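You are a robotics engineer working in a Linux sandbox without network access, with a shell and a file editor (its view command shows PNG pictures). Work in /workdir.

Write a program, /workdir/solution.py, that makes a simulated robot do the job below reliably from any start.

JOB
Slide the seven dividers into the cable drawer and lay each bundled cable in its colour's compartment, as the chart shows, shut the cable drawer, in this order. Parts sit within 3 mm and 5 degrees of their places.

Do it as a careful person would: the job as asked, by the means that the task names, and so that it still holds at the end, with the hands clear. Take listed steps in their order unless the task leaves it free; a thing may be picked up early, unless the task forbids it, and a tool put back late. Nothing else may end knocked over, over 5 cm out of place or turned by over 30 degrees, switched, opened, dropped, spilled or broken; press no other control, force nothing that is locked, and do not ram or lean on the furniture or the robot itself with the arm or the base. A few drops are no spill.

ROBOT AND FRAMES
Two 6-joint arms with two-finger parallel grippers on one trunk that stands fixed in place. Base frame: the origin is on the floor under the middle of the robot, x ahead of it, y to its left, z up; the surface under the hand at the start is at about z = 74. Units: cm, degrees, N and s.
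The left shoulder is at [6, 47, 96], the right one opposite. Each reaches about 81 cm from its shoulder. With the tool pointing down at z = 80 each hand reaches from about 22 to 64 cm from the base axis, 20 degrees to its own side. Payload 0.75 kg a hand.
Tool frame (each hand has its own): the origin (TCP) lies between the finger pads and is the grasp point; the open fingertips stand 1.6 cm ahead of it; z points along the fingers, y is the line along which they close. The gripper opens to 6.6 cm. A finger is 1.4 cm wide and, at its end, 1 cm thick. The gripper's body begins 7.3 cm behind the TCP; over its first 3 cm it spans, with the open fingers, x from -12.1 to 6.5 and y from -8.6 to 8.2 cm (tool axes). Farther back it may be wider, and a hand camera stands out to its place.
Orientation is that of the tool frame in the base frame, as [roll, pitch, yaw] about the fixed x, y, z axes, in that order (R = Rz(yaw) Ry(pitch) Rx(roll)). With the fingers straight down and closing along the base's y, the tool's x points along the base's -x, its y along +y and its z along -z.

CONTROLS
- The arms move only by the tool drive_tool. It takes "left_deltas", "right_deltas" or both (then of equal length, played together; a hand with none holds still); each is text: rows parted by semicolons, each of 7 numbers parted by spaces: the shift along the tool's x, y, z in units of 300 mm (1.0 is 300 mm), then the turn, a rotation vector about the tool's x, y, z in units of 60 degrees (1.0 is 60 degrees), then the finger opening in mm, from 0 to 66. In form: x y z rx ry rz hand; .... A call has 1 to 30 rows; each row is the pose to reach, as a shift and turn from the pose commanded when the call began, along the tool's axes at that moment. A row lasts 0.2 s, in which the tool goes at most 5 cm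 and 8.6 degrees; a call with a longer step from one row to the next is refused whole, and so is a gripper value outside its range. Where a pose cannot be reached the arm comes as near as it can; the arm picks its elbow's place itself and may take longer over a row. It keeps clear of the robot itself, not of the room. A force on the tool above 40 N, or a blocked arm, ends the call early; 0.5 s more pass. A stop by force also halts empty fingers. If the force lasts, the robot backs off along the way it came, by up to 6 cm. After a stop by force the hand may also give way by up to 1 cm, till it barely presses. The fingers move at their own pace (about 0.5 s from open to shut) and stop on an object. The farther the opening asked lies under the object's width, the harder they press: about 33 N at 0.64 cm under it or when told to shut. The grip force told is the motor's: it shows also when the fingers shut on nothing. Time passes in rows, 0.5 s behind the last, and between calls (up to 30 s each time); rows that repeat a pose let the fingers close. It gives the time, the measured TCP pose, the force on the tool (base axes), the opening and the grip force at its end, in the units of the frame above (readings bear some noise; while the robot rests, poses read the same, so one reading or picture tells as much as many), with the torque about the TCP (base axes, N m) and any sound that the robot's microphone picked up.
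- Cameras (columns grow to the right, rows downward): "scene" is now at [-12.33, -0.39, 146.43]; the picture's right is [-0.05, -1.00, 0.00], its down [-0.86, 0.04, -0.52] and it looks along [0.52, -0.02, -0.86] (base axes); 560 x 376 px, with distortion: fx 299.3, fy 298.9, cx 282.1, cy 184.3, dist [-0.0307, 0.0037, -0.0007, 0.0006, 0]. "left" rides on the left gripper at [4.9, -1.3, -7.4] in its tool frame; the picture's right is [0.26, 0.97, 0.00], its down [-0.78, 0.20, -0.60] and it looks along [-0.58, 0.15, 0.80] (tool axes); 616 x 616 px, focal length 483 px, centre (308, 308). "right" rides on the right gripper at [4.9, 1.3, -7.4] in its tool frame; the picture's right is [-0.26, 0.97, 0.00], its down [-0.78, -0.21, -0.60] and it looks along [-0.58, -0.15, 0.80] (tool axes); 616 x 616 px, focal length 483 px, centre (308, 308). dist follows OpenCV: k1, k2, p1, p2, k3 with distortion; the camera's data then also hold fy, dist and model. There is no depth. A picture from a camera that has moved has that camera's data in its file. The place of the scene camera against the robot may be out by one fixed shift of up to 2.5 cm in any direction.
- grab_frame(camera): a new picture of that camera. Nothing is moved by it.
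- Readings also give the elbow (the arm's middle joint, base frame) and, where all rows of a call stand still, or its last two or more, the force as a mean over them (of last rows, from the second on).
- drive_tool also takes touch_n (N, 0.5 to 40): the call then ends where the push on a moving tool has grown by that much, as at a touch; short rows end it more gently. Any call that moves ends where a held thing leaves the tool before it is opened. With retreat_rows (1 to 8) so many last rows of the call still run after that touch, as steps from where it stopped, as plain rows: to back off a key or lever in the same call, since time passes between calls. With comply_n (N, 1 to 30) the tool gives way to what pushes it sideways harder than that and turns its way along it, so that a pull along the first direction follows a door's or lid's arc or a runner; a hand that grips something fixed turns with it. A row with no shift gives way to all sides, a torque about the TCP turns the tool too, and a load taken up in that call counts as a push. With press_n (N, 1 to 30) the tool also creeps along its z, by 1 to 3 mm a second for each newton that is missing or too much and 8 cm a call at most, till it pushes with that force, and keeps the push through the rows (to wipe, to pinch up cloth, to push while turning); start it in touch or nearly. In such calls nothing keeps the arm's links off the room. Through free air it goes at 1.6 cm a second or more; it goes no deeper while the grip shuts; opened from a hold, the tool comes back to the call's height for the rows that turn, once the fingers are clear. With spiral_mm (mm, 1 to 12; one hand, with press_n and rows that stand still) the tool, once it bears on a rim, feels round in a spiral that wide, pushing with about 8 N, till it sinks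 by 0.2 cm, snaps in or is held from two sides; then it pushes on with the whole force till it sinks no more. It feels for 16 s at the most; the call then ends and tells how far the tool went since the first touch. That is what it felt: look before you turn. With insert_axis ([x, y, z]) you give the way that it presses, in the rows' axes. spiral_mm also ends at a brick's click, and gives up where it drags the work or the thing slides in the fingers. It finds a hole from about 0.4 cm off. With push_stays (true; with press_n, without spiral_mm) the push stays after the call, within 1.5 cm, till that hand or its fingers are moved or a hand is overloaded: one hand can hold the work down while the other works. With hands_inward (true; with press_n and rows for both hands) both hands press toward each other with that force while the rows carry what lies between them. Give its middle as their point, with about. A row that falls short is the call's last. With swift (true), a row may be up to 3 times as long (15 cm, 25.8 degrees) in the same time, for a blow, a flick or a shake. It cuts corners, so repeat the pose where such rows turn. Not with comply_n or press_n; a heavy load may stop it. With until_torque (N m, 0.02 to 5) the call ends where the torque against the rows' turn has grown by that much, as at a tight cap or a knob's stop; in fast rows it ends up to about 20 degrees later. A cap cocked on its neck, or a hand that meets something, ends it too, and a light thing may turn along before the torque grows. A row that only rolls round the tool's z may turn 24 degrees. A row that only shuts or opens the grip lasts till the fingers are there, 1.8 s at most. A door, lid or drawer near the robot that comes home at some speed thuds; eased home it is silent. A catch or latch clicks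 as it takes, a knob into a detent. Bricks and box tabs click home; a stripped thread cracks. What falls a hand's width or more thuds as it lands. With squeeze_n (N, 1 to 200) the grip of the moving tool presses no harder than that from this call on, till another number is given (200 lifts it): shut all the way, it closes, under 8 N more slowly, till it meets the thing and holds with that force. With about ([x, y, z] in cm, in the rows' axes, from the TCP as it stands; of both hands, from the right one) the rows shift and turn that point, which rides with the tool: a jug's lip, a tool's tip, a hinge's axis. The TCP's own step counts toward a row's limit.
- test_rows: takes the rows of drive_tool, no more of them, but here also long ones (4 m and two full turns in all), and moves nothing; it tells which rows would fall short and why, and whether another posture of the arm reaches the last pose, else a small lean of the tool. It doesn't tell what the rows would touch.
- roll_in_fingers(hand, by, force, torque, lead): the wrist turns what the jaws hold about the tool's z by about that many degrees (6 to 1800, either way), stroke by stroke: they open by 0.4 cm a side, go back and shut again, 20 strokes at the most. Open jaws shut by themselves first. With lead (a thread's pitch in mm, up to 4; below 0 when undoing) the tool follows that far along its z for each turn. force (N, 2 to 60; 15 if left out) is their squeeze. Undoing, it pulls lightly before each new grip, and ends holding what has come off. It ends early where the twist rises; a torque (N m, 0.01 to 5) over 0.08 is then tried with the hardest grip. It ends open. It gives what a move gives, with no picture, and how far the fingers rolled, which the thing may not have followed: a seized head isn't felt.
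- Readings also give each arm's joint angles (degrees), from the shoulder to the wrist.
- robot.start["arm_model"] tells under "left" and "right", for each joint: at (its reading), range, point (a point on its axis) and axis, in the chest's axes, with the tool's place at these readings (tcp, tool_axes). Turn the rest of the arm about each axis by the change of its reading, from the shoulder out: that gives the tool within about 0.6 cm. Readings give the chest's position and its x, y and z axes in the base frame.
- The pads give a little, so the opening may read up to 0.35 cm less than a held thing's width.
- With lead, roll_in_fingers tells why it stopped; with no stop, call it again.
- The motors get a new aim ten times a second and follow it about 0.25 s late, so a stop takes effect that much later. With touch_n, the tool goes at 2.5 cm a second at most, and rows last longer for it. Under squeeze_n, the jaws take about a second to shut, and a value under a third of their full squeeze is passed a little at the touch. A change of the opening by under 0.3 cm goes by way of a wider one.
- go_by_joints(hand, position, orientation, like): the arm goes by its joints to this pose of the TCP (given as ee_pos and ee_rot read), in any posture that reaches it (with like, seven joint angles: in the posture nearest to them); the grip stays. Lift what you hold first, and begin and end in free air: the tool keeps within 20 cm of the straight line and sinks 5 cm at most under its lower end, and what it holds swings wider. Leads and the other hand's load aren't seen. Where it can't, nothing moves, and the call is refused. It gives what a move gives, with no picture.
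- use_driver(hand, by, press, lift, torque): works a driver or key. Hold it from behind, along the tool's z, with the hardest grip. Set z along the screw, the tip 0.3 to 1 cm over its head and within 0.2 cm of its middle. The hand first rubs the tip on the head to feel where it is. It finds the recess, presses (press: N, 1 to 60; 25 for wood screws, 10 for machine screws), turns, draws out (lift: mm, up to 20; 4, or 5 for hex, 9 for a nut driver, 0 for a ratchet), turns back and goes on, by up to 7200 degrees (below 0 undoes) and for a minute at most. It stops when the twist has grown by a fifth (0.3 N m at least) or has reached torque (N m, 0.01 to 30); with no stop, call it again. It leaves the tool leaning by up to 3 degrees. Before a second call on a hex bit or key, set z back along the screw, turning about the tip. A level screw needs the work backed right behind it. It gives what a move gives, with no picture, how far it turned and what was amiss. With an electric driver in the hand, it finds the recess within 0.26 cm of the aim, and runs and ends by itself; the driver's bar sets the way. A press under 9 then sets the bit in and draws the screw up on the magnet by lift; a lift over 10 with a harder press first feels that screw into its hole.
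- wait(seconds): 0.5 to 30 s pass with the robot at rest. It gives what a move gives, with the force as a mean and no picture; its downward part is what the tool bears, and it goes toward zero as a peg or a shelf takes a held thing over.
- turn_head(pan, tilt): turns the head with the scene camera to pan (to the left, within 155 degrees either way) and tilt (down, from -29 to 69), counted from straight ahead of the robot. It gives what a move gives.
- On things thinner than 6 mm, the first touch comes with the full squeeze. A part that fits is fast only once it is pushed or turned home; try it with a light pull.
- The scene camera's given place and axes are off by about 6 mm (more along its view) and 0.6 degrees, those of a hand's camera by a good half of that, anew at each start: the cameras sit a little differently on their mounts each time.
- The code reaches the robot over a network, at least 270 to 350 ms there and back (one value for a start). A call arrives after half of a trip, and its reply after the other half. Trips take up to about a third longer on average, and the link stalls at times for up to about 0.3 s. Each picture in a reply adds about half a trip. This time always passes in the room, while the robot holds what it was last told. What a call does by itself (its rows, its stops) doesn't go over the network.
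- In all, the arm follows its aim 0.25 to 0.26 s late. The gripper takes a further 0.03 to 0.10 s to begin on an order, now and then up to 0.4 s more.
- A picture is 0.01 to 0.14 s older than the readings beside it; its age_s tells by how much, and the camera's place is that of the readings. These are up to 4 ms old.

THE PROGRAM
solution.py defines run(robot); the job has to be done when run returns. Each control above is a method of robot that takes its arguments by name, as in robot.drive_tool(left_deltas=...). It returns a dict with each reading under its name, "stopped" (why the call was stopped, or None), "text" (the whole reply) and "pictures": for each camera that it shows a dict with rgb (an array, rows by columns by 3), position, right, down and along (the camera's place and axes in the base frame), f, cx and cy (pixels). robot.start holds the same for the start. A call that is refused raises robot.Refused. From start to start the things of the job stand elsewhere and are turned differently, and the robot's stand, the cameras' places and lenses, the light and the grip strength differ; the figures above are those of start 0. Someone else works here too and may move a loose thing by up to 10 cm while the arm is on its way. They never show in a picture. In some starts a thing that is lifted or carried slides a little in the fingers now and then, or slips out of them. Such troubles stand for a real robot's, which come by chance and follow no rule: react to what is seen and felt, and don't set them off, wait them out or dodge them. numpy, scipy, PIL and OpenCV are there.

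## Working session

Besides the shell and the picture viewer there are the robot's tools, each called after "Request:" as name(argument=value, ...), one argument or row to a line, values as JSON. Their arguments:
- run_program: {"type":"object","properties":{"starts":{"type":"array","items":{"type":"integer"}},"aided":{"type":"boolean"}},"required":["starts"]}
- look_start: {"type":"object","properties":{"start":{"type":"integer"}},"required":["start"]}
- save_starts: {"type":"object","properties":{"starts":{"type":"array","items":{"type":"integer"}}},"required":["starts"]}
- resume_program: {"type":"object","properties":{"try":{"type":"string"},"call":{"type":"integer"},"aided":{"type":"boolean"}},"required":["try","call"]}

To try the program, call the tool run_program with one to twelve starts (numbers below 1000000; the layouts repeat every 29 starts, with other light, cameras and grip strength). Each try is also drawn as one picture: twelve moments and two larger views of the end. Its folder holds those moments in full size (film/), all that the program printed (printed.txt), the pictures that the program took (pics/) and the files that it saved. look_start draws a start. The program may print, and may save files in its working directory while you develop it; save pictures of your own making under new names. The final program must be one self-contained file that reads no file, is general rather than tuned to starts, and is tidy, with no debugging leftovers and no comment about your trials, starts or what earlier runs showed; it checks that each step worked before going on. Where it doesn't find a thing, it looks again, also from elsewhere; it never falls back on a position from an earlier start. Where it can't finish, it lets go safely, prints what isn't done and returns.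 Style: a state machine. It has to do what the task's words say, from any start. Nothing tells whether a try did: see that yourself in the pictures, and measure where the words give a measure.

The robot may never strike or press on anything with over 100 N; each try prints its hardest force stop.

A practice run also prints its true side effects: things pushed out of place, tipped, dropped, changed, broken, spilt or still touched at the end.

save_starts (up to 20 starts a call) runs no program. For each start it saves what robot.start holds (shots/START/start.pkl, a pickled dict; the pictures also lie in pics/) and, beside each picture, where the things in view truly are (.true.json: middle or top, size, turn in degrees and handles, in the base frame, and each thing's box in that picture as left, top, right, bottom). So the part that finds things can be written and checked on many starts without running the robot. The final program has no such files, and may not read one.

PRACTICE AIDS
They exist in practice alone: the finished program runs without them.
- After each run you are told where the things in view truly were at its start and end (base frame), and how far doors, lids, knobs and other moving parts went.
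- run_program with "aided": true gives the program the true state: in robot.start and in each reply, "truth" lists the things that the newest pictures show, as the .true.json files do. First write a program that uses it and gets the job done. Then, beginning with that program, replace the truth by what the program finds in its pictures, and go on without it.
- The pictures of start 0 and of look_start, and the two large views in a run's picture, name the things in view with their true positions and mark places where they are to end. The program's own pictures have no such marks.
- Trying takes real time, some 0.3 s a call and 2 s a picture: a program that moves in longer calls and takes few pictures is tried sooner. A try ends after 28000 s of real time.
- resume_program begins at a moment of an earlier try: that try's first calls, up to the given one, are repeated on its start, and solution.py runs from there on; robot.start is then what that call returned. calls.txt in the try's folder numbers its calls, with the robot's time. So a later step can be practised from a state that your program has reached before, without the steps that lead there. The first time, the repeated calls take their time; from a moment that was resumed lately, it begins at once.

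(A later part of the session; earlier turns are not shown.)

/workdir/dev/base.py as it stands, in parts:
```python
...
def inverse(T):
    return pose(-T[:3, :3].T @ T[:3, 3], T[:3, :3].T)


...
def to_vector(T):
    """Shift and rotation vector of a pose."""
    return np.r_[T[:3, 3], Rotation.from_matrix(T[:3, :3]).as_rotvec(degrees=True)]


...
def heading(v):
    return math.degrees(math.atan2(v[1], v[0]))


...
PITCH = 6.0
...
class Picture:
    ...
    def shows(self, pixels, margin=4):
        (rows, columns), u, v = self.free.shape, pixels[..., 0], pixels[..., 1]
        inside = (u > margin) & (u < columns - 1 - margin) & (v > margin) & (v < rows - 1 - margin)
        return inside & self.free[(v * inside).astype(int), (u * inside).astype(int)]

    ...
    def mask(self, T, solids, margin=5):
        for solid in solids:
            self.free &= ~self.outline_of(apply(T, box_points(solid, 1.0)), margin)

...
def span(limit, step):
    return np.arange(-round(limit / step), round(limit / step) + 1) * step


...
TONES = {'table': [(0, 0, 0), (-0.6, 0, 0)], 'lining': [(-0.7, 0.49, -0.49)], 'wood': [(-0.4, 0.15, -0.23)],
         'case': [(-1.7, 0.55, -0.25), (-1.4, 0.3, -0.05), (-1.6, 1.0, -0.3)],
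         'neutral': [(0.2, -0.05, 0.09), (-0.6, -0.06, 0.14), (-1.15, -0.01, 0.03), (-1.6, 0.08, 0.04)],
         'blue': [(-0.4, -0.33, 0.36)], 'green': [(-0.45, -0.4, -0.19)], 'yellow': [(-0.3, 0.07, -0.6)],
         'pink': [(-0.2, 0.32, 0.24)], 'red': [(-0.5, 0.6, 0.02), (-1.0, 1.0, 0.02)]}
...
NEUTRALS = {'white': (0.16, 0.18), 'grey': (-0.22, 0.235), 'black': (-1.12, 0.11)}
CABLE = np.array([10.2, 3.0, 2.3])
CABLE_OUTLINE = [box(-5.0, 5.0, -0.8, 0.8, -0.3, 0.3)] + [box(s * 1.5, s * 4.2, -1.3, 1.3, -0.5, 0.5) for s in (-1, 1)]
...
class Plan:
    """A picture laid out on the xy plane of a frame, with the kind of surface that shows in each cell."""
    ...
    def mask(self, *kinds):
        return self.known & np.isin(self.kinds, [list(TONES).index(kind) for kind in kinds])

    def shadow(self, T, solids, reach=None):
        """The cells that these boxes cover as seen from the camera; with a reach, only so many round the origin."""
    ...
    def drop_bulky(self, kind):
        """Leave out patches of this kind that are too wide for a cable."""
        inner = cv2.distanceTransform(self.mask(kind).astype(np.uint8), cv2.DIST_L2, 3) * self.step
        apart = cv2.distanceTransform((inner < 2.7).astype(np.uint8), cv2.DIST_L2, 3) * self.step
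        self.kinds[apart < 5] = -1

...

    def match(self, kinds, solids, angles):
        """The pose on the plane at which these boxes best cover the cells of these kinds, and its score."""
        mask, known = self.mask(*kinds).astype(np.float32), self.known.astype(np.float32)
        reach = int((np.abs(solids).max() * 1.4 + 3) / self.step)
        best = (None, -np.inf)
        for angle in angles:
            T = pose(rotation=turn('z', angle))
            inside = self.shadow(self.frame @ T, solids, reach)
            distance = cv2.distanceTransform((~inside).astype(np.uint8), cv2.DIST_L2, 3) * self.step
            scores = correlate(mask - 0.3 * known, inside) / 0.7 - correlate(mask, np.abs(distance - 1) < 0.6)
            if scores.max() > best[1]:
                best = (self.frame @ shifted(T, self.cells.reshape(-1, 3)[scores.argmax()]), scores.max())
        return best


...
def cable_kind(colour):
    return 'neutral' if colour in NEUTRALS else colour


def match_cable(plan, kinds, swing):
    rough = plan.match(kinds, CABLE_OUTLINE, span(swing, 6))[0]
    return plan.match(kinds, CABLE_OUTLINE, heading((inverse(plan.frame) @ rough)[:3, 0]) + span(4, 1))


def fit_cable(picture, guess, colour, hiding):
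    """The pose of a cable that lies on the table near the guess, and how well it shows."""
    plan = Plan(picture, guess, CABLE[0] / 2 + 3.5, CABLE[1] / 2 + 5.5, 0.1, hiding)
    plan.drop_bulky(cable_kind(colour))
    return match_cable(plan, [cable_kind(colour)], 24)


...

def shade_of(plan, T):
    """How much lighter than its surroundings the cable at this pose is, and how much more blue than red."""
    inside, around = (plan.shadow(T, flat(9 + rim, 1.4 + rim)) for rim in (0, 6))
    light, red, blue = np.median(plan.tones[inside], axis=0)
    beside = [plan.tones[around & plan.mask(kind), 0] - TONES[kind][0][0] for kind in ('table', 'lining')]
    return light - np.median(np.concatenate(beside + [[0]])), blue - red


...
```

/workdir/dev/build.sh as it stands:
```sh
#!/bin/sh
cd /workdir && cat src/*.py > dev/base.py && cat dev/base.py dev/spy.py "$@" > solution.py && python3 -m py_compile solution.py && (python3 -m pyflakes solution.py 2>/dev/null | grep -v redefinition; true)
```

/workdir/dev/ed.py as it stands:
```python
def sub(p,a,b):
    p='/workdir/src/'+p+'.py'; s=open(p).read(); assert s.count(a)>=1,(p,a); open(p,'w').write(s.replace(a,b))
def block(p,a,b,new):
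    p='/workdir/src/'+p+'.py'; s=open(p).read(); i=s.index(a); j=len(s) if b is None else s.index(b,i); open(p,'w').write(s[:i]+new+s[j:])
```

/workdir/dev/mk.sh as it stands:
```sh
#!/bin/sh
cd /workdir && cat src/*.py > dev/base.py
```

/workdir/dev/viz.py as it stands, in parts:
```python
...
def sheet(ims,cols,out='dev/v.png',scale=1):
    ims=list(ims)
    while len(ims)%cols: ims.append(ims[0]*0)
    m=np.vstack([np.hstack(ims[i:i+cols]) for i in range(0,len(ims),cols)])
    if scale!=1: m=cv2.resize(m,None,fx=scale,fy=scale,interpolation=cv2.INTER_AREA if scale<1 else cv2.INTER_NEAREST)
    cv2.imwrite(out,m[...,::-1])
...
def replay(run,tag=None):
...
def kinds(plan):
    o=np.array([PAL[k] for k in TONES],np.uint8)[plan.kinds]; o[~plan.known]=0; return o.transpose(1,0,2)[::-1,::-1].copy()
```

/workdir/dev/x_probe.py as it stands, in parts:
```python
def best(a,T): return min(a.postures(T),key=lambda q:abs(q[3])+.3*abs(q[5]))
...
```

View /workdir/dev/v.png

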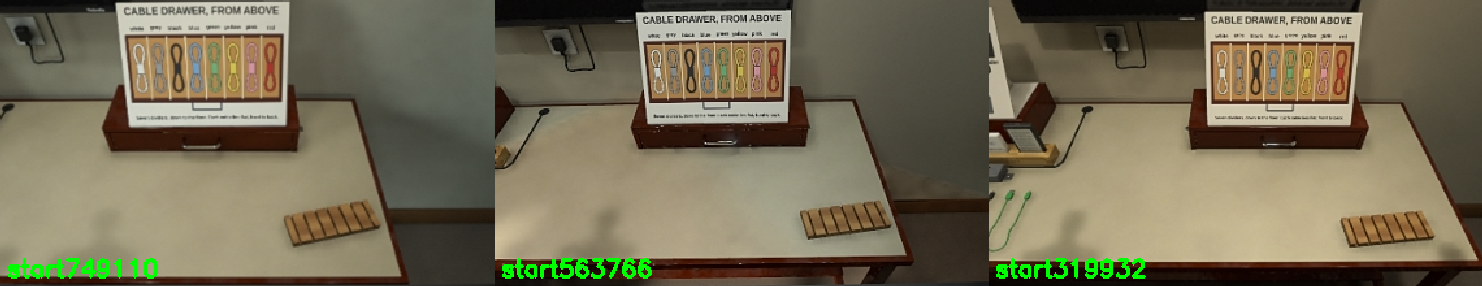

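```bash
cd /workdir && cat > dev/t_g.py <<'E'
import sys; sys.path.insert(0,'/workdir/dev')
from viz import *
base.log=lambda *a:0
def rgbv(plan): return np.clip(plan.rgb*plan.known[...,None],0,255).astype(np.uint8).transpose(1,0,2)[::-1,::-1].copy()
ims=[];im2=[]
for run,cols in (('048_start749110',('white',)),):
    n=0
    for t,a,k in replay(run,'fit_cable'):
        p,guess,colour,hiding=a
        if colour not in cols: continue
        n+=1
        if n not in (1,2,5,9,17,25,27): continue
        plan = Plan(p, guess, CABLE[0] / 2 + 3.5, CABLE[1] / 2 + 5.5, 0.1, hiding); k0=kinds(plan); plan.drop_bulky(cable_kind(colour)); T,s=match_cable(plan,[cable_kind(colour)],24)
        print(n,colour,to_vector(inverse(guess)@T)[[0,1,5]],s,p.table,plan.table[80,80])
        o=k0; sh=plan.shadow(T,CABLE_OUTLINE).astype(np.uint8).T[::-1,::-1].copy(); cv2.drawContours(o,cv2.findContours(sh,0,1)[0],-1,(255,0,0),1)
        ims.append(rgbv(plan)); im2.append(o)
sheet(ims+im2,len(ims),scale=1.6)
E
python3 dev/t_g.py; grep -E "sight white" runs/048_start749110/log.txt | tail -8
```

```text
1 white [  3.5   5.4 -15. ] 0.53346527 [ 4.98  0.06 -0.22] [ 4.8   0.04 -0.19]
2 white [  3.5   5.4 -15. ] 0.52126527 [ 4.81  0.04 -0.19] [ 4.81  0.04 -0.19]
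5 white [  3.5   5.9 -15. ] 0.44881836 [ 4.98  0.06 -0.22] [ 5.08  0.04 -0.19]
9 white [  4.1   5.7 -23. ] 0.4379039 [ 4.98  0.06 -0.22] [ 4.75  0.04 -0.2 ]
17 white [  3.3   5.7 -15. ] 0.450689 [ 4.98  0.06 -0.22] [ 5.24  0.04 -0.18]
25 white [  3.4   5.8 -15. ] 0.49839243 [ 4.98  0.06 -0.22] [ 5.15  0.04 -0.18]
27 white [ 0.3 -0.1 -2. ] 0.76690996 [ 4.98  0.06 -0.22] [ 5.01  0.06 -0.23]
  sight white 631 [  3.3   5.1 -14. ] 0.6 true None
  sight white 663 [  4.1   5.6 -20. ] 0.44 true None
  sight white 663 [  4.1   5.6 -20. ] 0.43 true None
  sight white 671 [  3.3   5.2 -15. ] 0.66 true None
  sight white 671 [  3.3   5.2 -15. ] 0.66 true None
  sight white 703 [  3.4   5.8 -15. ] 0.5 true None
  sight white 703 [  3.4   5.8 -15. ] 0.5 true None
  sight white 711 [ 0.3 -0.1 -2. ] 0.77 true None
```

View /workdir/dev/v.png

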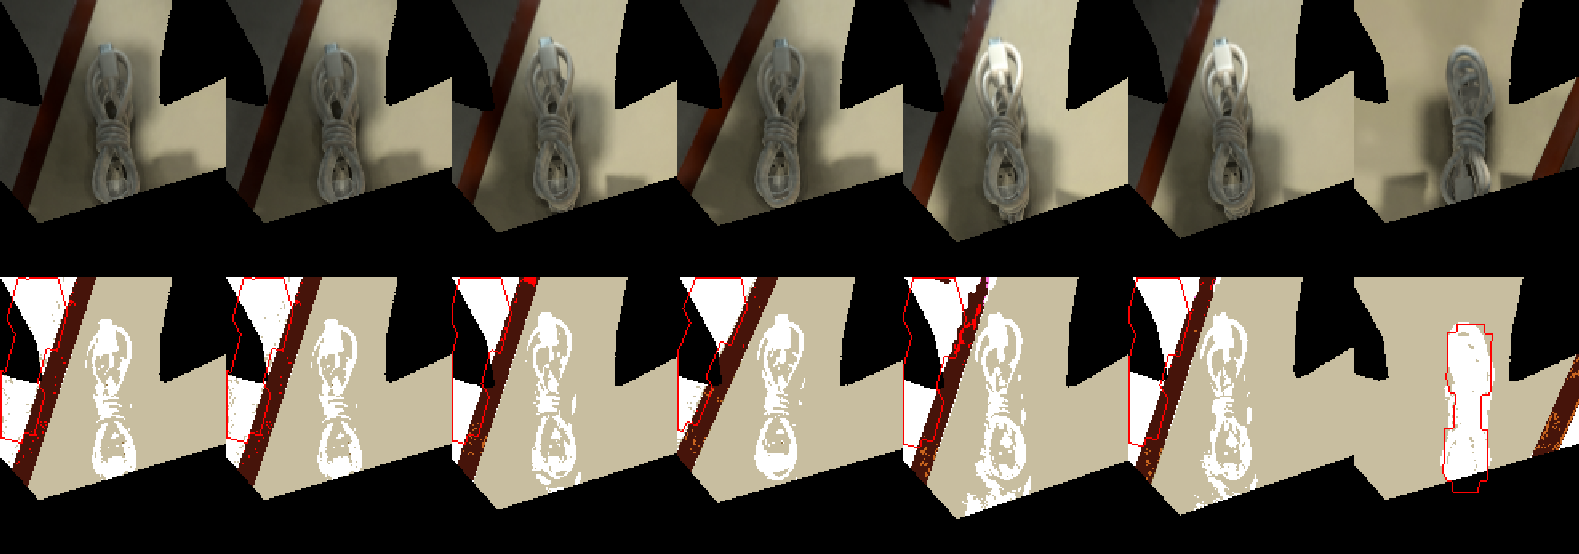

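```bash
cd /workdir && cat > /tmp/e.py <<'E'
import sys; sys.path.insert(0,'dev')
from ed import *
sub('f_z_colour','''    def match(self, kinds, solids, angles):
        """The pose on the plane at which these boxes best cover the cells of these kinds, and its score."""
''','''    def fill_gaps(self, kind):
        """Count specks of the table's tone amid this kind as part of it: a white cable takes on the hue of its place."""
        disc = cv2.getStructuringElement(cv2.MORPH_ELLIPSE, (1 + 2 * round(0.3 / self.step),) * 2)
        closed = cv2.morphologyEx(self.mask(kind).astype(np.uint8), cv2.MORPH_CLOSE, disc)
        self.kinds[self.mask('table') & (closed > 0)] = list(TONES).index(kind)

    def match(self, kinds, solids, angles, within=np.inf):
        """The pose on the plane, within so far of its origin, at which these boxes best cover these kinds; and its score."""
''')
sub('f_z_colour','''            if scores.max() > best[1]:''','''            scores[np.hypot(self.cells[..., 0], self.cells[..., 1]) > within] = -1
            if scores.max() > best[1]:''')
block('f_z_colour','def match_cable','def shade_of','''def match_cable(plan, kinds, swing, within=np.inf):
    rough = plan.match(kinds, CABLE_OUTLINE, span(swing, 6), within)[0]
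    return plan.match(kinds, CABLE_OUTLINE, heading((inverse(plan.frame) @ rough)[:3, 0]) + span(4, 1), within)


def fit_cable(picture, guess, colour, hiding):
    """The pose of a cable that lies on the table near the guess, and how well it shows."""
    plan = Plan(picture, guess, CABLE[0] / 2 + 3.5, CABLE[1] / 2 + 5.5, 0.1, hiding)
    plan.drop_bulky(cable_kind(colour))
    plan.fill_gaps(cable_kind(colour))
    return match_cable(plan, [cable_kind(colour)], 24, 3.0)


def fit_laid_cable(picture, place, colour, hiding):
    """The same in a compartment, whose lining may give a pale cable the table's tone."""
    plan = Plan(picture, place, CABLE[0] / 2 + 2.5, PITCH / 2 + 1.5, 0.1, hiding)
    return match_cable(plan, ['neutral', 'table'] if colour in NEUTRALS else [colour], 18)


''')
E
python3 /tmp/e.py; sh dev/mk.sh; cat > dev/t_sight.py <<'E'
import sys,os; sys.path.insert(0,'/workdir/dev')
from viz import *
base.log=lambda *a:0
def old(p,guess,colour,hiding):
    plan = Plan(p, guess, CABLE[0] / 2 + 3.5, CABLE[1] / 2 + 5.5, 0.1, hiding); plan.drop_bulky(cable_kind(colour)); return match_cable(plan,[cable_kind(colour)],24)
runs=sorted(os.path.basename(r) for r in glob.glob('/workdir/runs/04[5-8]_*'))[int(sys.argv[1])::2]
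for run in runs:
    for n,(t,a,k) in enumerate(replay(run,'fit_cable')):
        if a[2] not in NEUTRALS: continue
        T0,s0=old(*a); T1,s1=fit_cable(*a); v0,v1=(to_vector(inverse(a[1])@T)[[0,1,5]] for T in (T0,T1))
        print(run,n,a[2],*v0.round(1),round(float(s0),2),*v1.round(1),round(float(s1),2),flush=True)
E
(time (python3 dev/t_sight.py 0 > /tmp/h0.txt & python3 dev/t_sight.py 1 > /tmp/h1.txt; wait)) 2>&1 | tail -4; cat /tmp/h0.txt /tmp/h1.txt | awk '{n++; d=$11-$7; s+=d; if ($11<0.5 || d<-0.05 || ($4-$8)^2>0.3 || ($5-$9)^2>0.1 || ($6-$10)^2>10) print} END{print n, s/n}'
```

```text
real	1m7.563s
user	1m57.222s
sys	0m1.068s
047_start1035 7 white 8.5 -3.0 27.0 0.05 -2.9 -0.7 14.0 -0.25
047_start1035 8 white 8.5 -3.0 27.0 0.05 -2.9 -0.7 14.0 -0.25
047_start1035 11 white 8.1 -3.2 28.0 0.04 -2.9 -0.7 12.0 -0.25
047_start1035 12 white 8.1 -3.2 28.0 0.04 -2.9 -0.7 12.0 -0.25
047_start1035 13 white 8.3 -2.7 27.0 0.08 -2.9 -0.7 22.0 -0.26
047_start1035 14 white 8.3 -2.7 27.0 0.08 -2.9 -0.7 22.0 -0.26
047_start1035 15 white 7.9 -2.4 28.0 0.04 -2.9 -0.7 14.0 -0.27
047_start1035 16 white 7.9 -2.4 28.0 0.04 -2.9 -0.7 14.0 -0.27
047_start620212 7 white 7.8 -5.5 6.0 0.0 2.9 0.7 2.0 -0.14
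047_start620212 8 white 7.8 -5.5 6.0 0.0 2.9 0.7 2.0 -0.14
047_start620212 9 white 5.7 7.0 10.0 0.01 -2.0 -2.1 22.0 -0.02
047_start620212 10 white 5.7 7.0 10.0 0.01 -2.0 -2.1 22.0 -0.03
047_start620212 11 white -8.2 -4.0 -27.0 0.0 -1.1 2.7 20.0 -0.24
047_start620212 12 white -8.2 -4.0 -27.0 0.0 -1.1 2.7 20.0 -0.24
047_start620212 17 white 5.4 -3.9 0.0 0.26 0.0 -3.0 -15.0 -0.01
047_start620212 18 white 5.4 -3.9 0.0 0.26 0.0 -3.0 -15.0 -0.01
048_start749110 0 white 3.5 5.4 -15.0 0.53 0.5 0.1 3.0 0.62
048_start749110 1 white 3.5 5.4 -15.0 0.52 0.5 0.1 3.0 0.6
048_start749110 2 white 3.5 5.4 -15.0 0.55 0.5 0.1 2.0 0.62
048_start749110 3 white 3.5 5.4 -15.0 0.55 0.5 0.1 2.0 0.6
048_start749110 13 white 3.5 5.9 -15.0 0.45 0.5 0.7 2.0 0.54
048_start749110 14 white 3.5 5.9 -15.0 0.45 0.5 0.7 2.0 0.54
048_start749110 15 white 3.4 5.3 -15.0 0.56 0.7 0.1 1.0 0.62
048_start749110 16 white 3.4 5.3 -15.0 0.56 0.6 0.1 1.0 0.6
048_start749110 17 white 4.1 5.7 -23.0 0.44 0.8 0.6 -2.0 0.58
048_start749110 18 white 4.1 5.7 -22.0 0.43 0.7 0.6 -2.0 0.57
048_start749110 19 white 3.3 5.1 -13.0 0.64 0.5 0.1 1.0 0.61
048_start749110 20 white 3.4 5.1 -15.0 0.64 0.5 0.1 1.0 0.61
048_start749110 21 white 3.8 5.5 -21.0 0.44 -0.1 0.6 -3.0 0.48
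048_start749110 22 white 4.1 5.4 -23.0 0.41 -0.1 0.6 -3.0 0.44
048_start749110 23 white 3.7 5.2 -21.0 0.49 0.5 0.0 -2.0 0.69
048_start749110 24 white 3.9 5.1 -21.0 0.45 0.4 0.0 -2.0 0.64
048_start749110 25 white 3.3 5.7 -15.0 0.45 0.3 0.8 2.0 0.49
048_start749110 26 white 3.3 5.7 -15.0 0.45 0.3 0.8 2.0 0.48
048_start749110 27 white 3.3 5.1 -14.0 0.6 0.5 0.1 2.0 0.57
048_start749110 28 white 3.3 5.1 -14.0 0.6 0.5 0.1 2.0 0.57
048_start749110 29 white 4.1 5.6 -20.0 0.44 0.6 0.7 -3.0 0.56
048_start749110 30 white 4.1 5.6 -20.0 0.43 0.6 0.6 -3.0 0.53
048_start749110 31 white 3.3 5.2 -15.0 0.66 0.6 0.2 0.0 0.58
048_start749110 32 white 3.3 5.2 -15.0 0.66 0.6 0.2 0.0 0.58
048_start749110 33 white 3.4 5.8 -15.0 0.5 0.3 0.8 1.0 0.51
048_start749110 34 white 3.4 5.8 -15.0 0.5 0.3 0.8 1.0 0.51
045_start2062 0 white 7.6 0.7 7.0 0.01 1.3 -0.1 4.0 0.1
047_start904551 12 black 2.0 -0.2 -1.0 0.6 -0.2 0.0 -1.0 0.62
218 0.0254587
```

```bash
cd /workdir && sh dev/build.sh; rm -rf keep/src_049; cp -r src keep/src_049; python3 -c "
import random
random.seed(49); o=[]
for l in (1,3,5,7,9,11,13,17,19,20,23,26): o.append(random.randrange(200,34000)*29+l)
print(o)"
```

```text
[132908, 660217, 791183, 215825, 620609, 977514, 100208, 90961, 530226, 299155, 870226, 92101]
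```

Request:
run_program(
  starts=[132908,660217,791183,215825,620609,977514,100208,90961,530226,299155,870226,92101],
)

```text
start 132908: the program ran to its end; ended at 1156 s after 512 calls; force stops 0; side effects: none; picture: runs/049_start132908/film.png
truly, at the start (base frame, cm): divider middle [40.6, -40.8, 76.6], turned -114.0 degrees; divider middle [39.4, -43.6, 76.6], turned -114.0 degrees; divider middle [38.1, -46.4, 76.6], turned -114.0 degrees; divider middle [36.9, -49.3, 76.6], turned -114.0 degrees; divider middle [35.6, -52.1, 76.6], turned -114.0 degrees; divider middle [34.4, -54.9, 76.6], turned -114.0 degrees; divider middle [33.1, -57.8, 76.6], turned -114.0 degrees; bundled cable middle [31.6, -6.9, 75.1], turned -160.0 degrees; bundled cable middle [34.1, -33.4, 75.1], turned 179.0 degrees; bundled cable middle [39.0, 34.7, 75.1], turned -146.0 degrees; bundled cable middle [28.8, -16.8, 75.1], turned -90.0 degrees; bundled cable middle [43.7, -5.5, 75.1], turned -101.0 degrees; bundled cable middle [34.8, 21.2, 75.1], turned -93.0 degrees; bundled cable middle [37.7, -15.0, 75.1], turned -173.0 degrees; bundled cable middle [27.4, 7.4, 75.1], turned 71.0 degrees; cable drawer middle [53.4, -16.5, 77.1], slid to 17.0 (shut 0.0, open 17.0)
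truly, at the end (base frame, cm): bundled cable middle [72.1, -37.1, 76.9], turned 176.0 degrees; cable drawer middle [70.4, -16.5, 77.1], slid to -0.0 (shut 0.0, open 17.0); slotted block middle [36.5, -49.8, 74.9], turned -115.0 degrees; gadget plug middle [44.5, 54.7, 74.4], turned -90.0 degrees
truly, parts that move: cable drawer slides from 0 (shut) to 170 (open) mm: 170 at the start, -0 to 170 on the way, -0 at the end
Done.

start 660217: the program ran to its end; ended at 1056 s after 478 calls; force stops 0; side effects: none; picture: runs/049_start660217/film.png
truly, at the start (base frame, cm): divider middle [38.1, -16.9, 76.6], turned -81.0 degrees; divider middle [38.6, -20.0, 76.6], turned -81.0 degrees; divider middle [39.1, -23.0, 76.6], turned -81.0 degrees; divider middle [39.6, -26.1, 76.6], turned -81.0 degrees; divider middle [40.0, -29.2, 76.6], turned -81.0 degrees; divider middle [40.5, -32.2, 76.6], turned -81.0 degrees; divider middle [41.0, -35.3, 76.6], turned -81.0 degrees; bundled cable middle [40.1, 3.8, 75.1], turned -91.0 degrees; bundled cable middle [43.0, -10.2, 75.1], turned -2.0 degrees; bundled cable middle [40.2, 54.4, 75.1], turned -166.0 degrees; bundled cable middle [30.7, -5.8, 75.1], turned -84.0 degrees; bundled cable middle [46.2, 17.7, 75.1], turned 0.0 degrees; bundled cable middle [38.9, 40.3, 75.1], turned -14.0 degrees; bundled cable middle [33.8, 16.6, 75.1], turned 176.0 degrees; bundled cable middle [43.3, 30.2, 75.1], turned -36.0 degrees; cable drawer middle [58.4, 8.5, 77.1], slid to 17.0 (shut 0.0, open 17.0)
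truly, at the end (base frame, cm): 
truly, parts that move: cable drawer slides from 0 (shut) to 170 (open) mm: 170 at the start, 169.7 to 170 on the way, 170 at the end
Done.

start 791183: the program ran to its end; ended at 1145 s after 507 calls; force stops 0; side effects: none; picture: runs/049_start791183/film.png
truly, at the start (base frame, cm): divider middle [41.2, -15.8, 76.6], turned -103.0 degrees; divider middle [40.5, -18.9, 76.6], turned -103.0 degrees; divider middle [39.8, -21.9, 76.6], turned -103.0 degrees; divider middle [39.1, -24.9, 76.6], turned -103.0 degrees; divider middle [38.5, -27.9, 76.6], turned -103.0 degrees; divider middle [37.8, -31.0, 76.6], turned -103.0 degrees; divider middle [37.1, -34.0, 76.6], turned -103.0 degrees; bundled cable middle [46.1, 7.8, 75.1], turned 8.0 degrees; bundled cable middle [36.7, -6.5, 75.1], turned -162.0 degrees; bundled cable middle [34.9, 39.3, 75.1], turned 136.0 degrees; bundled cable middle [34.9, 8.4, 75.1], turned 109.0 degrees; bundled cable middle [41.3, 22.8, 75.1], turned 3.0 degrees; bundled cable middle [49.3, 44.4, 75.1], turned 14.0 degrees; bundled cable middle [45.6, 15.4, 75.1], turned -169.0 degrees; bundled cable middle [43.0, 29.1, 75.1], turned -15.0 degrees; cable drawer middle [58.4, 8.5, 77.1], slid to 17.0 (shut 0.0, open 17.0)
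truly, at the end (base frame, cm): 
truly, parts that move: cable drawer slides from 0 (shut) to 170 (open) mm: 170 at the start, 3 to 170 on the way, 3 at the end
Done.

start 215825: the program ran to its end; ended at 1141 s after 497 calls; force stops 0; side effects: none; picture: runs/049_start215825/film.png
truly, at the start (base frame, cm): divider middle [34.9, -30.5, 76.6], turned -81.0 degrees; divider middle [35.5, -33.6, 76.6], turned -81.0 degrees; divider middle [36.0, -36.6, 76.6], turned -81.0 degrees; divider middle [36.5, -39.7, 76.6], turned -81.0 degrees; divider middle [37.0, -42.7, 76.6], turned -81.0 degrees; divider middle [37.5, -45.8, 76.6], turned -81.0 degrees; divider middle [38.0, -48.9, 76.6], turned -81.0 degrees; bundled cable middle [38.3, -1.2, 75.1], turned 35.0 degrees; bundled cable middle [31.9, -18.6, 75.1], turned -13.0 degrees; bundled cable middle [34.9, 36.0, 75.1], turned 158.0 degrees; bundled cable middle [43.2, -18.8, 75.1], turned -107.0 degrees; bundled cable middle [36.0, 11.8, 75.1], turned 29.0 degrees; bundled cable middle [34.8, 23.1, 75.1], turned 101.0 degrees; bundled cable middle [27.7, -5.4, 75.1], turned -100.0 degrees; bundled cable middle [54.3, 29.8, 75.1], turned 154.0 degrees; cable drawer middle [53.4, -6.5, 77.1], slid to 17.0 (shut 0.0, open 17.0)
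truly, at the end (base frame, cm): bundled cable middle [71.4, -27.4, 76.9], turned -177.0 degrees; cable drawer middle [70.4, -6.5, 77.1], slid to -0.0 (shut 0.0, open 17.0); slotted block middle [36.5, -40.0, 74.9], turned -83.0 degrees; gadget plug middle [44.5, 64.7, 74.4], turned -90.0 degrees
truly, parts that move: cable drawer slides from 0 (shut) to 170 (open) mm: 170 at the start, -0 to 170 on the way, -0 at the end
hand_over: the left arm cannot get there
Done.

start 620609: the program ran to its end; ended at 1086 s after 477 calls; force stops 0; side effects: none; picture: runs/049_start620609/film.png
truly, at the start (base frame, cm): divider middle [38.9, -31.1, 76.6], turned -98.0 degrees; divider middle [38.5, -34.2, 76.6], turned -98.0 degrees; divider middle [38.1, -37.3, 76.6], turned -98.0 degrees; divider middle [37.7, -40.3, 76.6], turned -98.0 degrees; divider middle [37.3, -43.4, 76.6], turned -98.0 degrees; divider middle [36.9, -46.5, 76.6], turned -98.0 degrees; divider middle [36.5, -49.5, 76.6], turned -98.0 degrees; bundled cable middle [30.0, -1.3, 75.1], turned 162.0 degrees; bundled cable middle [33.4, -24.2, 75.1], turned -172.0 degrees; bundled cable middle [52.1, 30.2, 75.1], turned 50.0 degrees; bundled cable middle [35.9, -14.2, 75.1], turned 105.0 degrees; bundled cable middle [28.8, 12.5, 75.1], turned -69.0 degrees; bundled cable middle [40.5, 14.3, 75.1], turned 165.0 degrees; bundled cable middle [39.9, -2.0, 75.1], turned -71.0 degrees; bundled cable middle [31.8, 43.9, 75.1], turned -37.0 degrees; cable drawer middle [53.4, -6.5, 77.1], slid to 17.0 (shut 0.0, open 17.0)
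truly, at the end (base frame, cm): bundled cable middle [72.0, -27.2, 76.9], turned -178.0 degrees; cable drawer middle [70.4, -6.5, 77.1], slid to -0.0 (shut 0.0, open 17.0); slotted block middle [37.8, -40.1, 74.9], turned -99.0 degrees; gadget plug middle [44.4, 64.7, 74.4], turned -90.0 degrees
truly, parts that move: cable drawer slides from 0 (shut) to 170 (open) mm: 170 at the start, -0 to 170 on the way, -0 at the end
hand_over: the left arm cannot get there
Done.

start 977514: the program ran to its end; ended at 1028 s after 472 calls; force stops 0; side effects: none; picture: runs/049_start977514/film.png
truly, at the start (base frame, cm): divider middle [36.1, -10.2, 76.6], turned -78.0 degrees; divider middle [36.8, -13.2, 76.6], turned -78.0 degrees; divider middle [37.4, -16.2, 76.6], turned -78.0 degrees; divider middle [38.1, -19.3, 76.6], turned -78.0 degrees; divider middle [38.7, -22.3, 76.6], turned -78.0 degrees; divider middle [39.4, -25.3, 76.6], turned -78.0 degrees; divider middle [40.0, -28.4, 76.6], turned -78.0 degrees; bundled cable middle [28.6, 18.7, 75.1], turned -68.0 degrees; bundled cable middle [40.8, -2.9, 75.1], turned -176.0 degrees; bundled cable middle [46.4, 44.2, 75.1], turned -76.0 degrees; bundled cable middle [35.6, 5.4, 75.1], turned -136.0 degrees; bundled cable middle [43.6, 53.9, 75.1], turned 16.0 degrees; bundled cable middle [30.4, 32.3, 75.1], turned -18.0 degrees; bundled cable middle [38.9, 16.2, 75.1], turned -148.0 degrees; bundled cable middle [34.8, 46.6, 75.1], turned 176.0 degrees; cable drawer middle [53.4, 13.5, 77.1], slid to 17.0 (shut 0.0, open 17.0)
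truly, at the end (base frame, cm): bundled cable middle [72.2, -7.6, 76.9], turned 179.0 degrees; cable drawer middle [70.4, 13.5, 77.1], slid to -0.0 (shut 0.0, open 17.0); slotted block middle [38.1, -19.3, 74.9], turned -78.0 degrees
truly, parts that move: cable drawer slides from 0 (shut) to 170 (open) mm: 170 at the start, -0 to 170 on the way, -0 at the end
Done.

start 100208: the program ran to its end; ended at 1032 s after 470 calls; force stops 0; side effects: none; picture: runs/049_start100208/film.png
truly, at the start (base frame, cm): divider middle [42.4, -36.9, 76.6], turned -85.0 degrees; divider middle [42.7, -40.0, 76.6], turned -85.0 degrees; divider middle [43.0, -43.1, 76.6], turned -85.0 degrees; divider middle [43.3, -46.1, 76.6], turned -85.0 degrees; divider middle [43.6, -49.2, 76.6], turned -85.0 degrees; divider middle [43.8, -52.3, 76.6], turned -85.0 degrees; divider middle [44.1, -55.4, 76.6], turned -85.0 degrees; bundled cable middle [41.5, -6.9, 75.1], turned -60.0 degrees; bundled cable middle [42.5, -28.8, 75.1], turned -21.0 degrees; bundled cable middle [41.8, 35.6, 75.1], turned -169.0 degrees; bundled cable middle [34.8, -19.0, 75.1], turned -8.0 degrees; bundled cable middle [30.1, 7.2, 75.1], turned 82.0 degrees; bundled cable middle [51.2, 26.1, 75.1], turned -22.0 degrees; bundled cable middle [36.9, 5.4, 75.1], turned -80.0 degrees; bundled cable middle [47.5, 10.4, 75.1], turned 101.0 degrees; cable drawer middle [58.4, -11.5, 77.1], slid to 17.0 (shut 0.0, open 17.0)
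truly, at the end (base frame, cm): divider middle [77.2, 0.5, 77.8], turned -90.0 degrees; divider middle [77.2, -5.5, 77.8], turned -90.0 degrees; divider middle [77.2, -11.5, 77.8], turned -90.0 degrees; divider middle [77.2, -17.5, 77.8], turned -90.0 degrees; divider middle [77.2, -23.5, 77.8], turned -90.0 degrees; divider middle [77.2, -29.5, 77.8], turned -90.0 degrees; bundled cable middle [76.8, -31.9, 76.9], turned 179.0 degrees; cable drawer middle [75.4, -11.5, 77.1], slid to -0.0 (shut 0.0, open 17.0); slotted block middle [43.3, -45.9, 74.9], turned -88.0 degrees; gadget plug middle [49.5, 59.6, 74.4], turned -90.0 degrees
truly, parts that move: cable drawer slides from 0 (shut) to 170 (open) mm: 170 at the start, -0 to 170 on the way, -0 at the end
Done.

start 90961: the program ran to its end; ended at 948 s after 435 calls; force stops 0; side effects: none; picture: runs/049_start90961/film.png
truly, at the start (base frame, cm): divider middle [40.4, -32.1, 76.6], turned -116.0 degrees; divider middle [39.0, -34.9, 76.6], turned -116.0 degrees; divider middle [37.7, -37.7, 76.6], turned -116.0 degrees; divider middle [36.3, -40.5, 76.6], turned -116.0 degrees; divider middle [35.0, -43.3, 76.6], turned -116.0 degrees; divider middle [33.6, -46.0, 76.6], turned -116.0 degrees; divider middle [32.3, -48.8, 76.6], turned -116.0 degrees; bundled cable middle [40.5, -5.7, 75.1], turned -178.0 degrees; bundled cable middle [37.0, -20.6, 75.1], turned -150.0 degrees; bundled cable middle [32.6, 39.0, 75.1], turned -86.0 degrees; bundled cable middle [31.6, -11.3, 75.1], turned -10.0 degrees; bundled cable middle [38.1, 40.7, 75.1], turned 89.0 degrees; bundled cable middle [30.8, 10.1, 75.1], turned 114.0 degrees; bundled cable middle [31.8, 1.2, 75.1],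 turned 176.0 degrees; bundled cable middle [41.2, 10.1, 75.1], turned -56.0 degrees; cable drawer middle [53.4, -6.5, 77.1], slid to 17.0 (shut 0.0, open 17.0)
truly, at the end (base frame, cm): divider middle [72.2, -0.5, 77.8], turned -90.0 degrees; divider middle [72.1, -6.5, 77.8], turned -90.0 degrees; divider middle [72.2, -12.5, 77.8], turned -90.0 degrees; divider middle [72.3, -18.5, 77.8], turned -90.0 degrees; divider middle [72.2, -24.5, 77.8], turned -90.0 degrees; bundled cable middle [71.9, -27.3, 76.9], turned -1.0 degrees; cable drawer middle [70.4, -6.5, 77.1], slid to -0.0 (shut 0.0, open 17.0); slotted block middle [36.5, -40.4, 74.9], turned -117.0 degrees; gadget plug middle [44.5, 64.7, 74.4], turned -90.0 degrees
truly, parts that move: cable drawer slides from 0 (shut) to 170 (open) mm: 170 at the start, -0 to 170 on the way, -0 at the end
Done.

start 530226: the program ran to its end; ended at 1104 s after 501 calls; force stops 0; side effects: none; picture: runs/049_start530226/film.png
truly, at the start (base frame, cm): divider middle [38.6, -17.7, 76.6], turned -102.0 degrees; divider middle [38.0, -20.8, 76.6], turned -102.0 degrees; divider middle [37.4, -23.8, 76.6], turned -102.0 degrees; divider middle [36.7, -26.9, 76.6], turned -102.0 degrees; divider middle [36.1, -29.9, 76.6], turned -102.0 degrees; divider middle [35.5, -32.9, 76.6], turned -102.0 degrees; divider middle [34.9, -36.0, 76.6], turned -102.0 degrees; bundled cable middle [32.5, 6.0, 75.1], turned 22.0 degrees; bundled cable middle [40.9, -11.2, 75.1], turned -168.0 degrees; bundled cable middle [33.7, 46.4, 75.1], turned 180.0 degrees; bundled cable middle [40.0, -1.3, 75.1], turned 169.0 degrees; bundled cable middle [30.4, 22.3, 75.1], turned -166.0 degrees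; bundled cable middle [40.0, 36.6, 75.1], turned -133.0 degrees; bundled cable middle [30.2, 13.6, 75.1], turned 165.0 degrees; bundled cable middle [29.1, 32.1, 75.1], turned -128.0 degrees; cable drawer middle [53.4, 3.5, 77.1], slid to 17.0 (shut 0.0, open 17.0)
truly, at the end (base frame, cm): bundled cable middle [71.9, -17.4, 76.9], turned 1.0 degrees; cable drawer middle [70.4, 3.5, 77.1], slid to -0.0 (shut 0.0, open 17.0); slotted block middle [36.4, -27.6, 74.9], turned -102.0 degrees
truly, parts that move: cable drawer slides from 0 (shut) to 170 (open) mm: 170 at the start, -0 to 170 on the way, -0 at the end
take_cable: the left arm was stopped
Done.

start 299155: the program ran to its end; ended at 1019 s after 463 calls; force stops 0; side effects: none; picture: runs/049_start299155/film.png
truly, at the start (base frame, cm): divider middle [36.9, -15.2, 76.6], turned -95.0 degrees; divider middle [36.7, -18.2, 76.6], turned -95.0 degrees; divider middle [36.4, -21.3, 76.6], turned -95.0 degrees; divider middle [36.1, -24.4, 76.6], turned -95.0 degrees; divider middle [35.8, -27.5, 76.6], turned -95.0 degrees; divider middle [35.6, -30.6, 76.6], turned -95.0 degrees; divider middle [35.3, -33.7, 76.6], turned -95.0 degrees; bundled cable middle [31.2, 9.2, 75.1], turned 170.0 degrees; bundled cable middle [38.8, -2.7, 75.1], turned 168.0 degrees; bundled cable middle [45.3, 41.8, 75.1], turned 137.0 degrees; bundled cable middle [33.5, 3.7, 75.1], turned -180.0 degrees; bundled cable middle [40.4, 21.9, 75.1], turned -13.0 degrees; bundled cable middle [32.6, 40.6, 75.1], turned -68.0 degrees; bundled cable middle [28.4, 20.5, 75.1], turned -99.0 degrees; bundled cable middle [37.9, 30.0, 75.1], turned -26.0 degrees; cable drawer middle [53.4,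 8.5, 77.1], slid to 17.0 (shut 0.0, open 17.0)
truly, at the end (base frame, cm): 
truly, parts that move: cable drawer slides from 0 (shut) to 170 (open) mm: 170 at the start, 23.1 to 170 on the way, 23.1 at the end
Done.

start 870226: the program ran to its end; ended at 1084 s after 491 calls; force stops 0; side effects: none; picture: runs/049_start870226/film.png
truly, at the start (base frame, cm): divider middle [37.7, -18.7, 76.6], turned -74.0 degrees; divider middle [38.5, -21.7, 76.6], turned -74.0 degrees; divider middle [39.4, -24.7, 76.6], turned -74.0 degrees; divider middle [40.2, -27.6, 76.6], turned -74.0 degrees; divider middle [41.1, -30.6, 76.6], turned -74.0 degrees; divider middle [41.9, -33.6, 76.6], turned -74.0 degrees; divider middle [42.8, -36.6, 76.6], turned -74.0 degrees; bundled cable middle [33.1, 7.8, 75.1], turned 177.0 degrees; bundled cable middle [33.9, -9.3, 75.1], turned -4.0 degrees; bundled cable middle [32.8, 42.5, 75.1], turned -162.0 degrees; bundled cable middle [33.5, -1.3, 75.1], turned -173.0 degrees; bundled cable middle [32.2, 16.4, 75.1], turned 152.0 degrees; bundled cable middle [43.2, 52.4, 75.1], turned 171.0 degrees; bundled cable middle [43.3, 10.0, 75.1], turned -71.0 degrees; bundled cable middle [38.3, 30.1, 75.1], turned -167.0 degrees; cable drawer middle [53.4, 3.5, 77.1], slid to 17.0 (shut 0.0, open 17.0)
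truly, at the end (base frame, cm): 
truly, parts that move: cable drawer slides from 0 (shut) to 170 (open) mm: 170 at the start, 29.4 to 170 on the way, 29.4 at the end
Done.

start 92101: the program ran to its end; ended at 1255 s after 542 calls; force stops 0; side effects: none; picture: runs/049_start92101/film.png
truly, at the start (base frame, cm): divider middle [34.1, -19.8, 76.6], turned -83.0 degrees; divider middle [34.5, -22.9, 76.6], turned -83.0 degrees; divider middle [34.9, -26.0, 76.6], turned -83.0 degrees; divider middle [35.3, -29.1, 76.6], turned -83.0 degrees; divider middle [35.7, -32.1, 76.6], turned -83.0 degrees; divider middle [36.1, -35.2, 76.6], turned -83.0 degrees; divider middle [36.5, -38.3, 76.6], turned -83.0 degrees; bundled cable middle [40.6, 6.6, 75.1], turned 157.0 degrees; bundled cable middle [29.8, -9.1, 75.1], turned 79.0 degrees; bundled cable middle [37.8, 50.7, 75.1], turned -22.0 degrees; bundled cable middle [38.9, -7.4, 75.1], turned -45.0 degrees; bundled cable middle [40.8, 16.8, 75.1], turned 85.0 degrees; bundled cable middle [36.3, 35.3, 75.1], turned -30.0 degrees; bundled cable middle [30.2, 15.6, 75.1], turned -64.0 degrees; bundled cable middle [33.6, 27.5, 75.1], turned 170.0 degrees; cable drawer middle [53.4, 3.5, 77.1], slid to 17.0 (shut 0.0, open 17.0)
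truly, at the end (base frame, cm): 
truly, parts that move: cable drawer slides from 0 (shut) to 170 (open) mm: 170 at the start, 5.7 to 170 on the way, 5.7 at the end
hand_over: the left arm was held up on its way
hand_over: the left arm was stopped
Done.
```

```bash
cd /workdir; ls -la runs/049_start791183 runs/049_start791183/film runs/049_start977514/film | head -60; for r in runs/049_*; do echo $r $(grep -E "slid 17|slid 16" $r/log.txt | tail -1) $(grep -E "^  depth" $r/log.txt | tail -1 | cut -c1-16) $(grep -E "^shut" $r/log.txt | tail -1) $(tail -1 $r/calls.txt | cut -c1-40); done
```

```text
runs/049_start791183:
total 12516
drwxr-xr-x   4 agent agent     4096 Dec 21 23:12 .
drwxr-xr-x 208 agent agent    12288 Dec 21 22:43 ..
-rw-r--r--   1 agent agent    11557 Jan  1  1970 calls.txt
-rw-r--r--   1 agent agent 11379118 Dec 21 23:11 dump.pkl
drwxr-xr-x   2 agent agent     4096 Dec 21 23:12 film
-rw-r--r--   1 agent agent  1216593 Jan  1  1970 film.png
-rw-r--r--   1 agent agent    22236 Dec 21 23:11 log.txt
drwxr-xr-x   2 agent agent    12288 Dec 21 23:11 pics
-rw-r--r--   1 agent agent        6 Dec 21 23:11 printed.txt
-rw-r--r--   1 agent agent   130874 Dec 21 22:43 solution.py

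runs/049_start791183/film:
total 2608
drwxr-xr-x 2 agent agent   4096 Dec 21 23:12 .
drwxr-xr-x 4 agent agent   4096 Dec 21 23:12 ..
-rw-r--r-- 1 agent agent 241801 Jan  1  1970 00_0s.png
-rw-r--r-- 1 agent agent 216329 Jan  1  1970 01_38s.png
-rw-r--r-- 1 agent agent 213935 Jan  1  1970 02_80s.png
-rw-r--r-- 1 agent agent 215506 Jan  1  1970 03_131s.png
-rw-r--r-- 1 agent agent 215933 Jan  1  1970 04_189s.png
-rw-r--r-- 1 agent agent 218295 Jan  1  1970 05_282s.png
-rw-r--r-- 1 agent agent 217705 Jan  1  1970 06_394s.png
-rw-r--r-- 1 agent agent 221487 Jan  1  1970 07_545s.png
-rw-r--r-- 1 agent agent 219602 Jan  1  1970 08_720s.png
-rw-r--r-- 1 agent agent 211114 Jan  1  1970 09_890s.png
-rw-r--r-- 1 agent agent 213131 Jan  1  1970 10_1045s.png
-rw-r--r-- 1 agent agent 227428 Jan  1  1970 11_1145s.png

runs/049_start977514/film:
total 2468
drwxr-xr-x 2 agent agent   4096 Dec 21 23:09 .
drwxr-xr-x 4 agent agent   4096 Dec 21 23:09 ..
-rw-r--r-- 1 agent agent 229954 Jan  1  1970 00_0s.png
-rw-r--r-- 1 agent agent 204928 Jan  1  1970 01_40s.png
-rw-r--r-- 1 agent agent 203143 Jan  1  1970 02_84s.png
-rw-r--r-- 1 agent agent 201864 Jan  1  1970 03_126s.png
-rw-r--r-- 1 agent agent 201811 Jan  1  1970 04_187s.png
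-rw-r--r-- 1 agent agent 203308 Jan  1  1970 05_271s.png
-rw-r--r-- 1 agent agent 205285 Jan  1  1970 06_339s.png
-rw-r--r-- 1 agent agent 205378 Jan  1  1970 07_474s.png
-rw-r--r-- 1 agent agent 203245 Jan  1  1970 08_652s.png
-rw-r--r-- 1 agent agent 206459 Jan  1  1970 09_808s.png
-rw-r--r-- 1 agent agent 206631 Jan  1  1970 10_954s.png
-rw-r--r-- 1 agent agent 216919 Jan  1  1970 11_1028s.png
runs/049_start100208 slid 17.0 short -0.09415370964541249 F [-21.4 -9. 9.7] depth 16.0 0.8 shut 458 995.8 470 1031.6 s grab_frame
runs/049_start132908 slid 17.0 short -0.08523572552261878 F [-24.2 -7. 10.4] depth 16.3 0.7 shut 501 1124.5 512 1156.0 s grab_frame
runs/049_start215825 slid 17.0 short -0.08219385373345438 F [-20.7 -10.6 8.7] depth 16.3 0.7 shut 484 1100.0 497 1141.1 s grab_frame
runs/049_start299155 slid 17.0 short 0.04856784251885563 F [-18.7 9.7 6.1] depth 16.40000 shut 449 971.1 463 1018.3 s grab_frame
runs/049_start530226 slid 17.0 short -0.06940499143819183 F [-22.7 13.9 8.4] depth 16.3 0.7 shut 489 1063.0 501 1104.0 s grab_frame
runs/049_start620609 slid 17.0 short -0.034086344204179 F [-20.4 -9.7 9.7] depth 16.2 0.7 shut 464 1042.6 477 1085.9 s grab_frame
runs/049_start660217 slid 17.0 short -0.0371167338753686 F [-22.3 11.9 8.1] depth 16.2 0.8 shut 464 1007.0 478 1055.3 s grab_frame
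runs/049_start791183 slid 17.0 short 0.16352932243232443 F [-20.5 11.5 6.4] depth 16.1 0.9 shut 496 1108.2 507 1144.8 s grab_frame
runs/049_start870226 slid 17.0 short -0.051749251666453194 F [-14.2 3. 5.5] depth 16.3 0.7 shut 475 1020.7 491 1083.4 s grab_frame
runs/049_start90961 slid 17.0 short -0.10333785234142148 F [-19.7 -8.3 6.7] depth 16.50000 shut 422 908.8 435 948.0 s grab_frame
runs/049_start92101 slid 17.0 short 0.12228612304057399 F [-24.4 16.6 8.8] depth 16.3 0.7 shut 529 1211.6 542 1254.3 s grab_frame
runs/049_start977514 slid 17.0 short -0.04949446706926258 F [-18.7 6.7 9.6] depth 16.3 0.7 shut 460 990.7 472 1028.0 s grab_frame
```

```bash
cd /workdir && python3 - <<'E'
from PIL import Image, ImageDraw
import glob
runs=['048_start986905','049_start791183','049_start660217','049_start530226','049_start92101','049_start870226']
ims=[]
for r in runs:
    im=Image.open(sorted(glob.glob(f'runs/{r}/film/11_*.png'))[0]).convert('RGB'); ImageDraw.Draw(im).text((5,im.size[1]-14),r,fill=(0,255,0)); ims.append(im)
w,h=ims[0].size; print(w,h)
o=Image.new('RGB',(3*w,2*h))
for i,im in enumerate(ims): o.paste(im,(i%3*w,i//3*h))
o.save('dev/v.png')
E
```

```text
640 400
```

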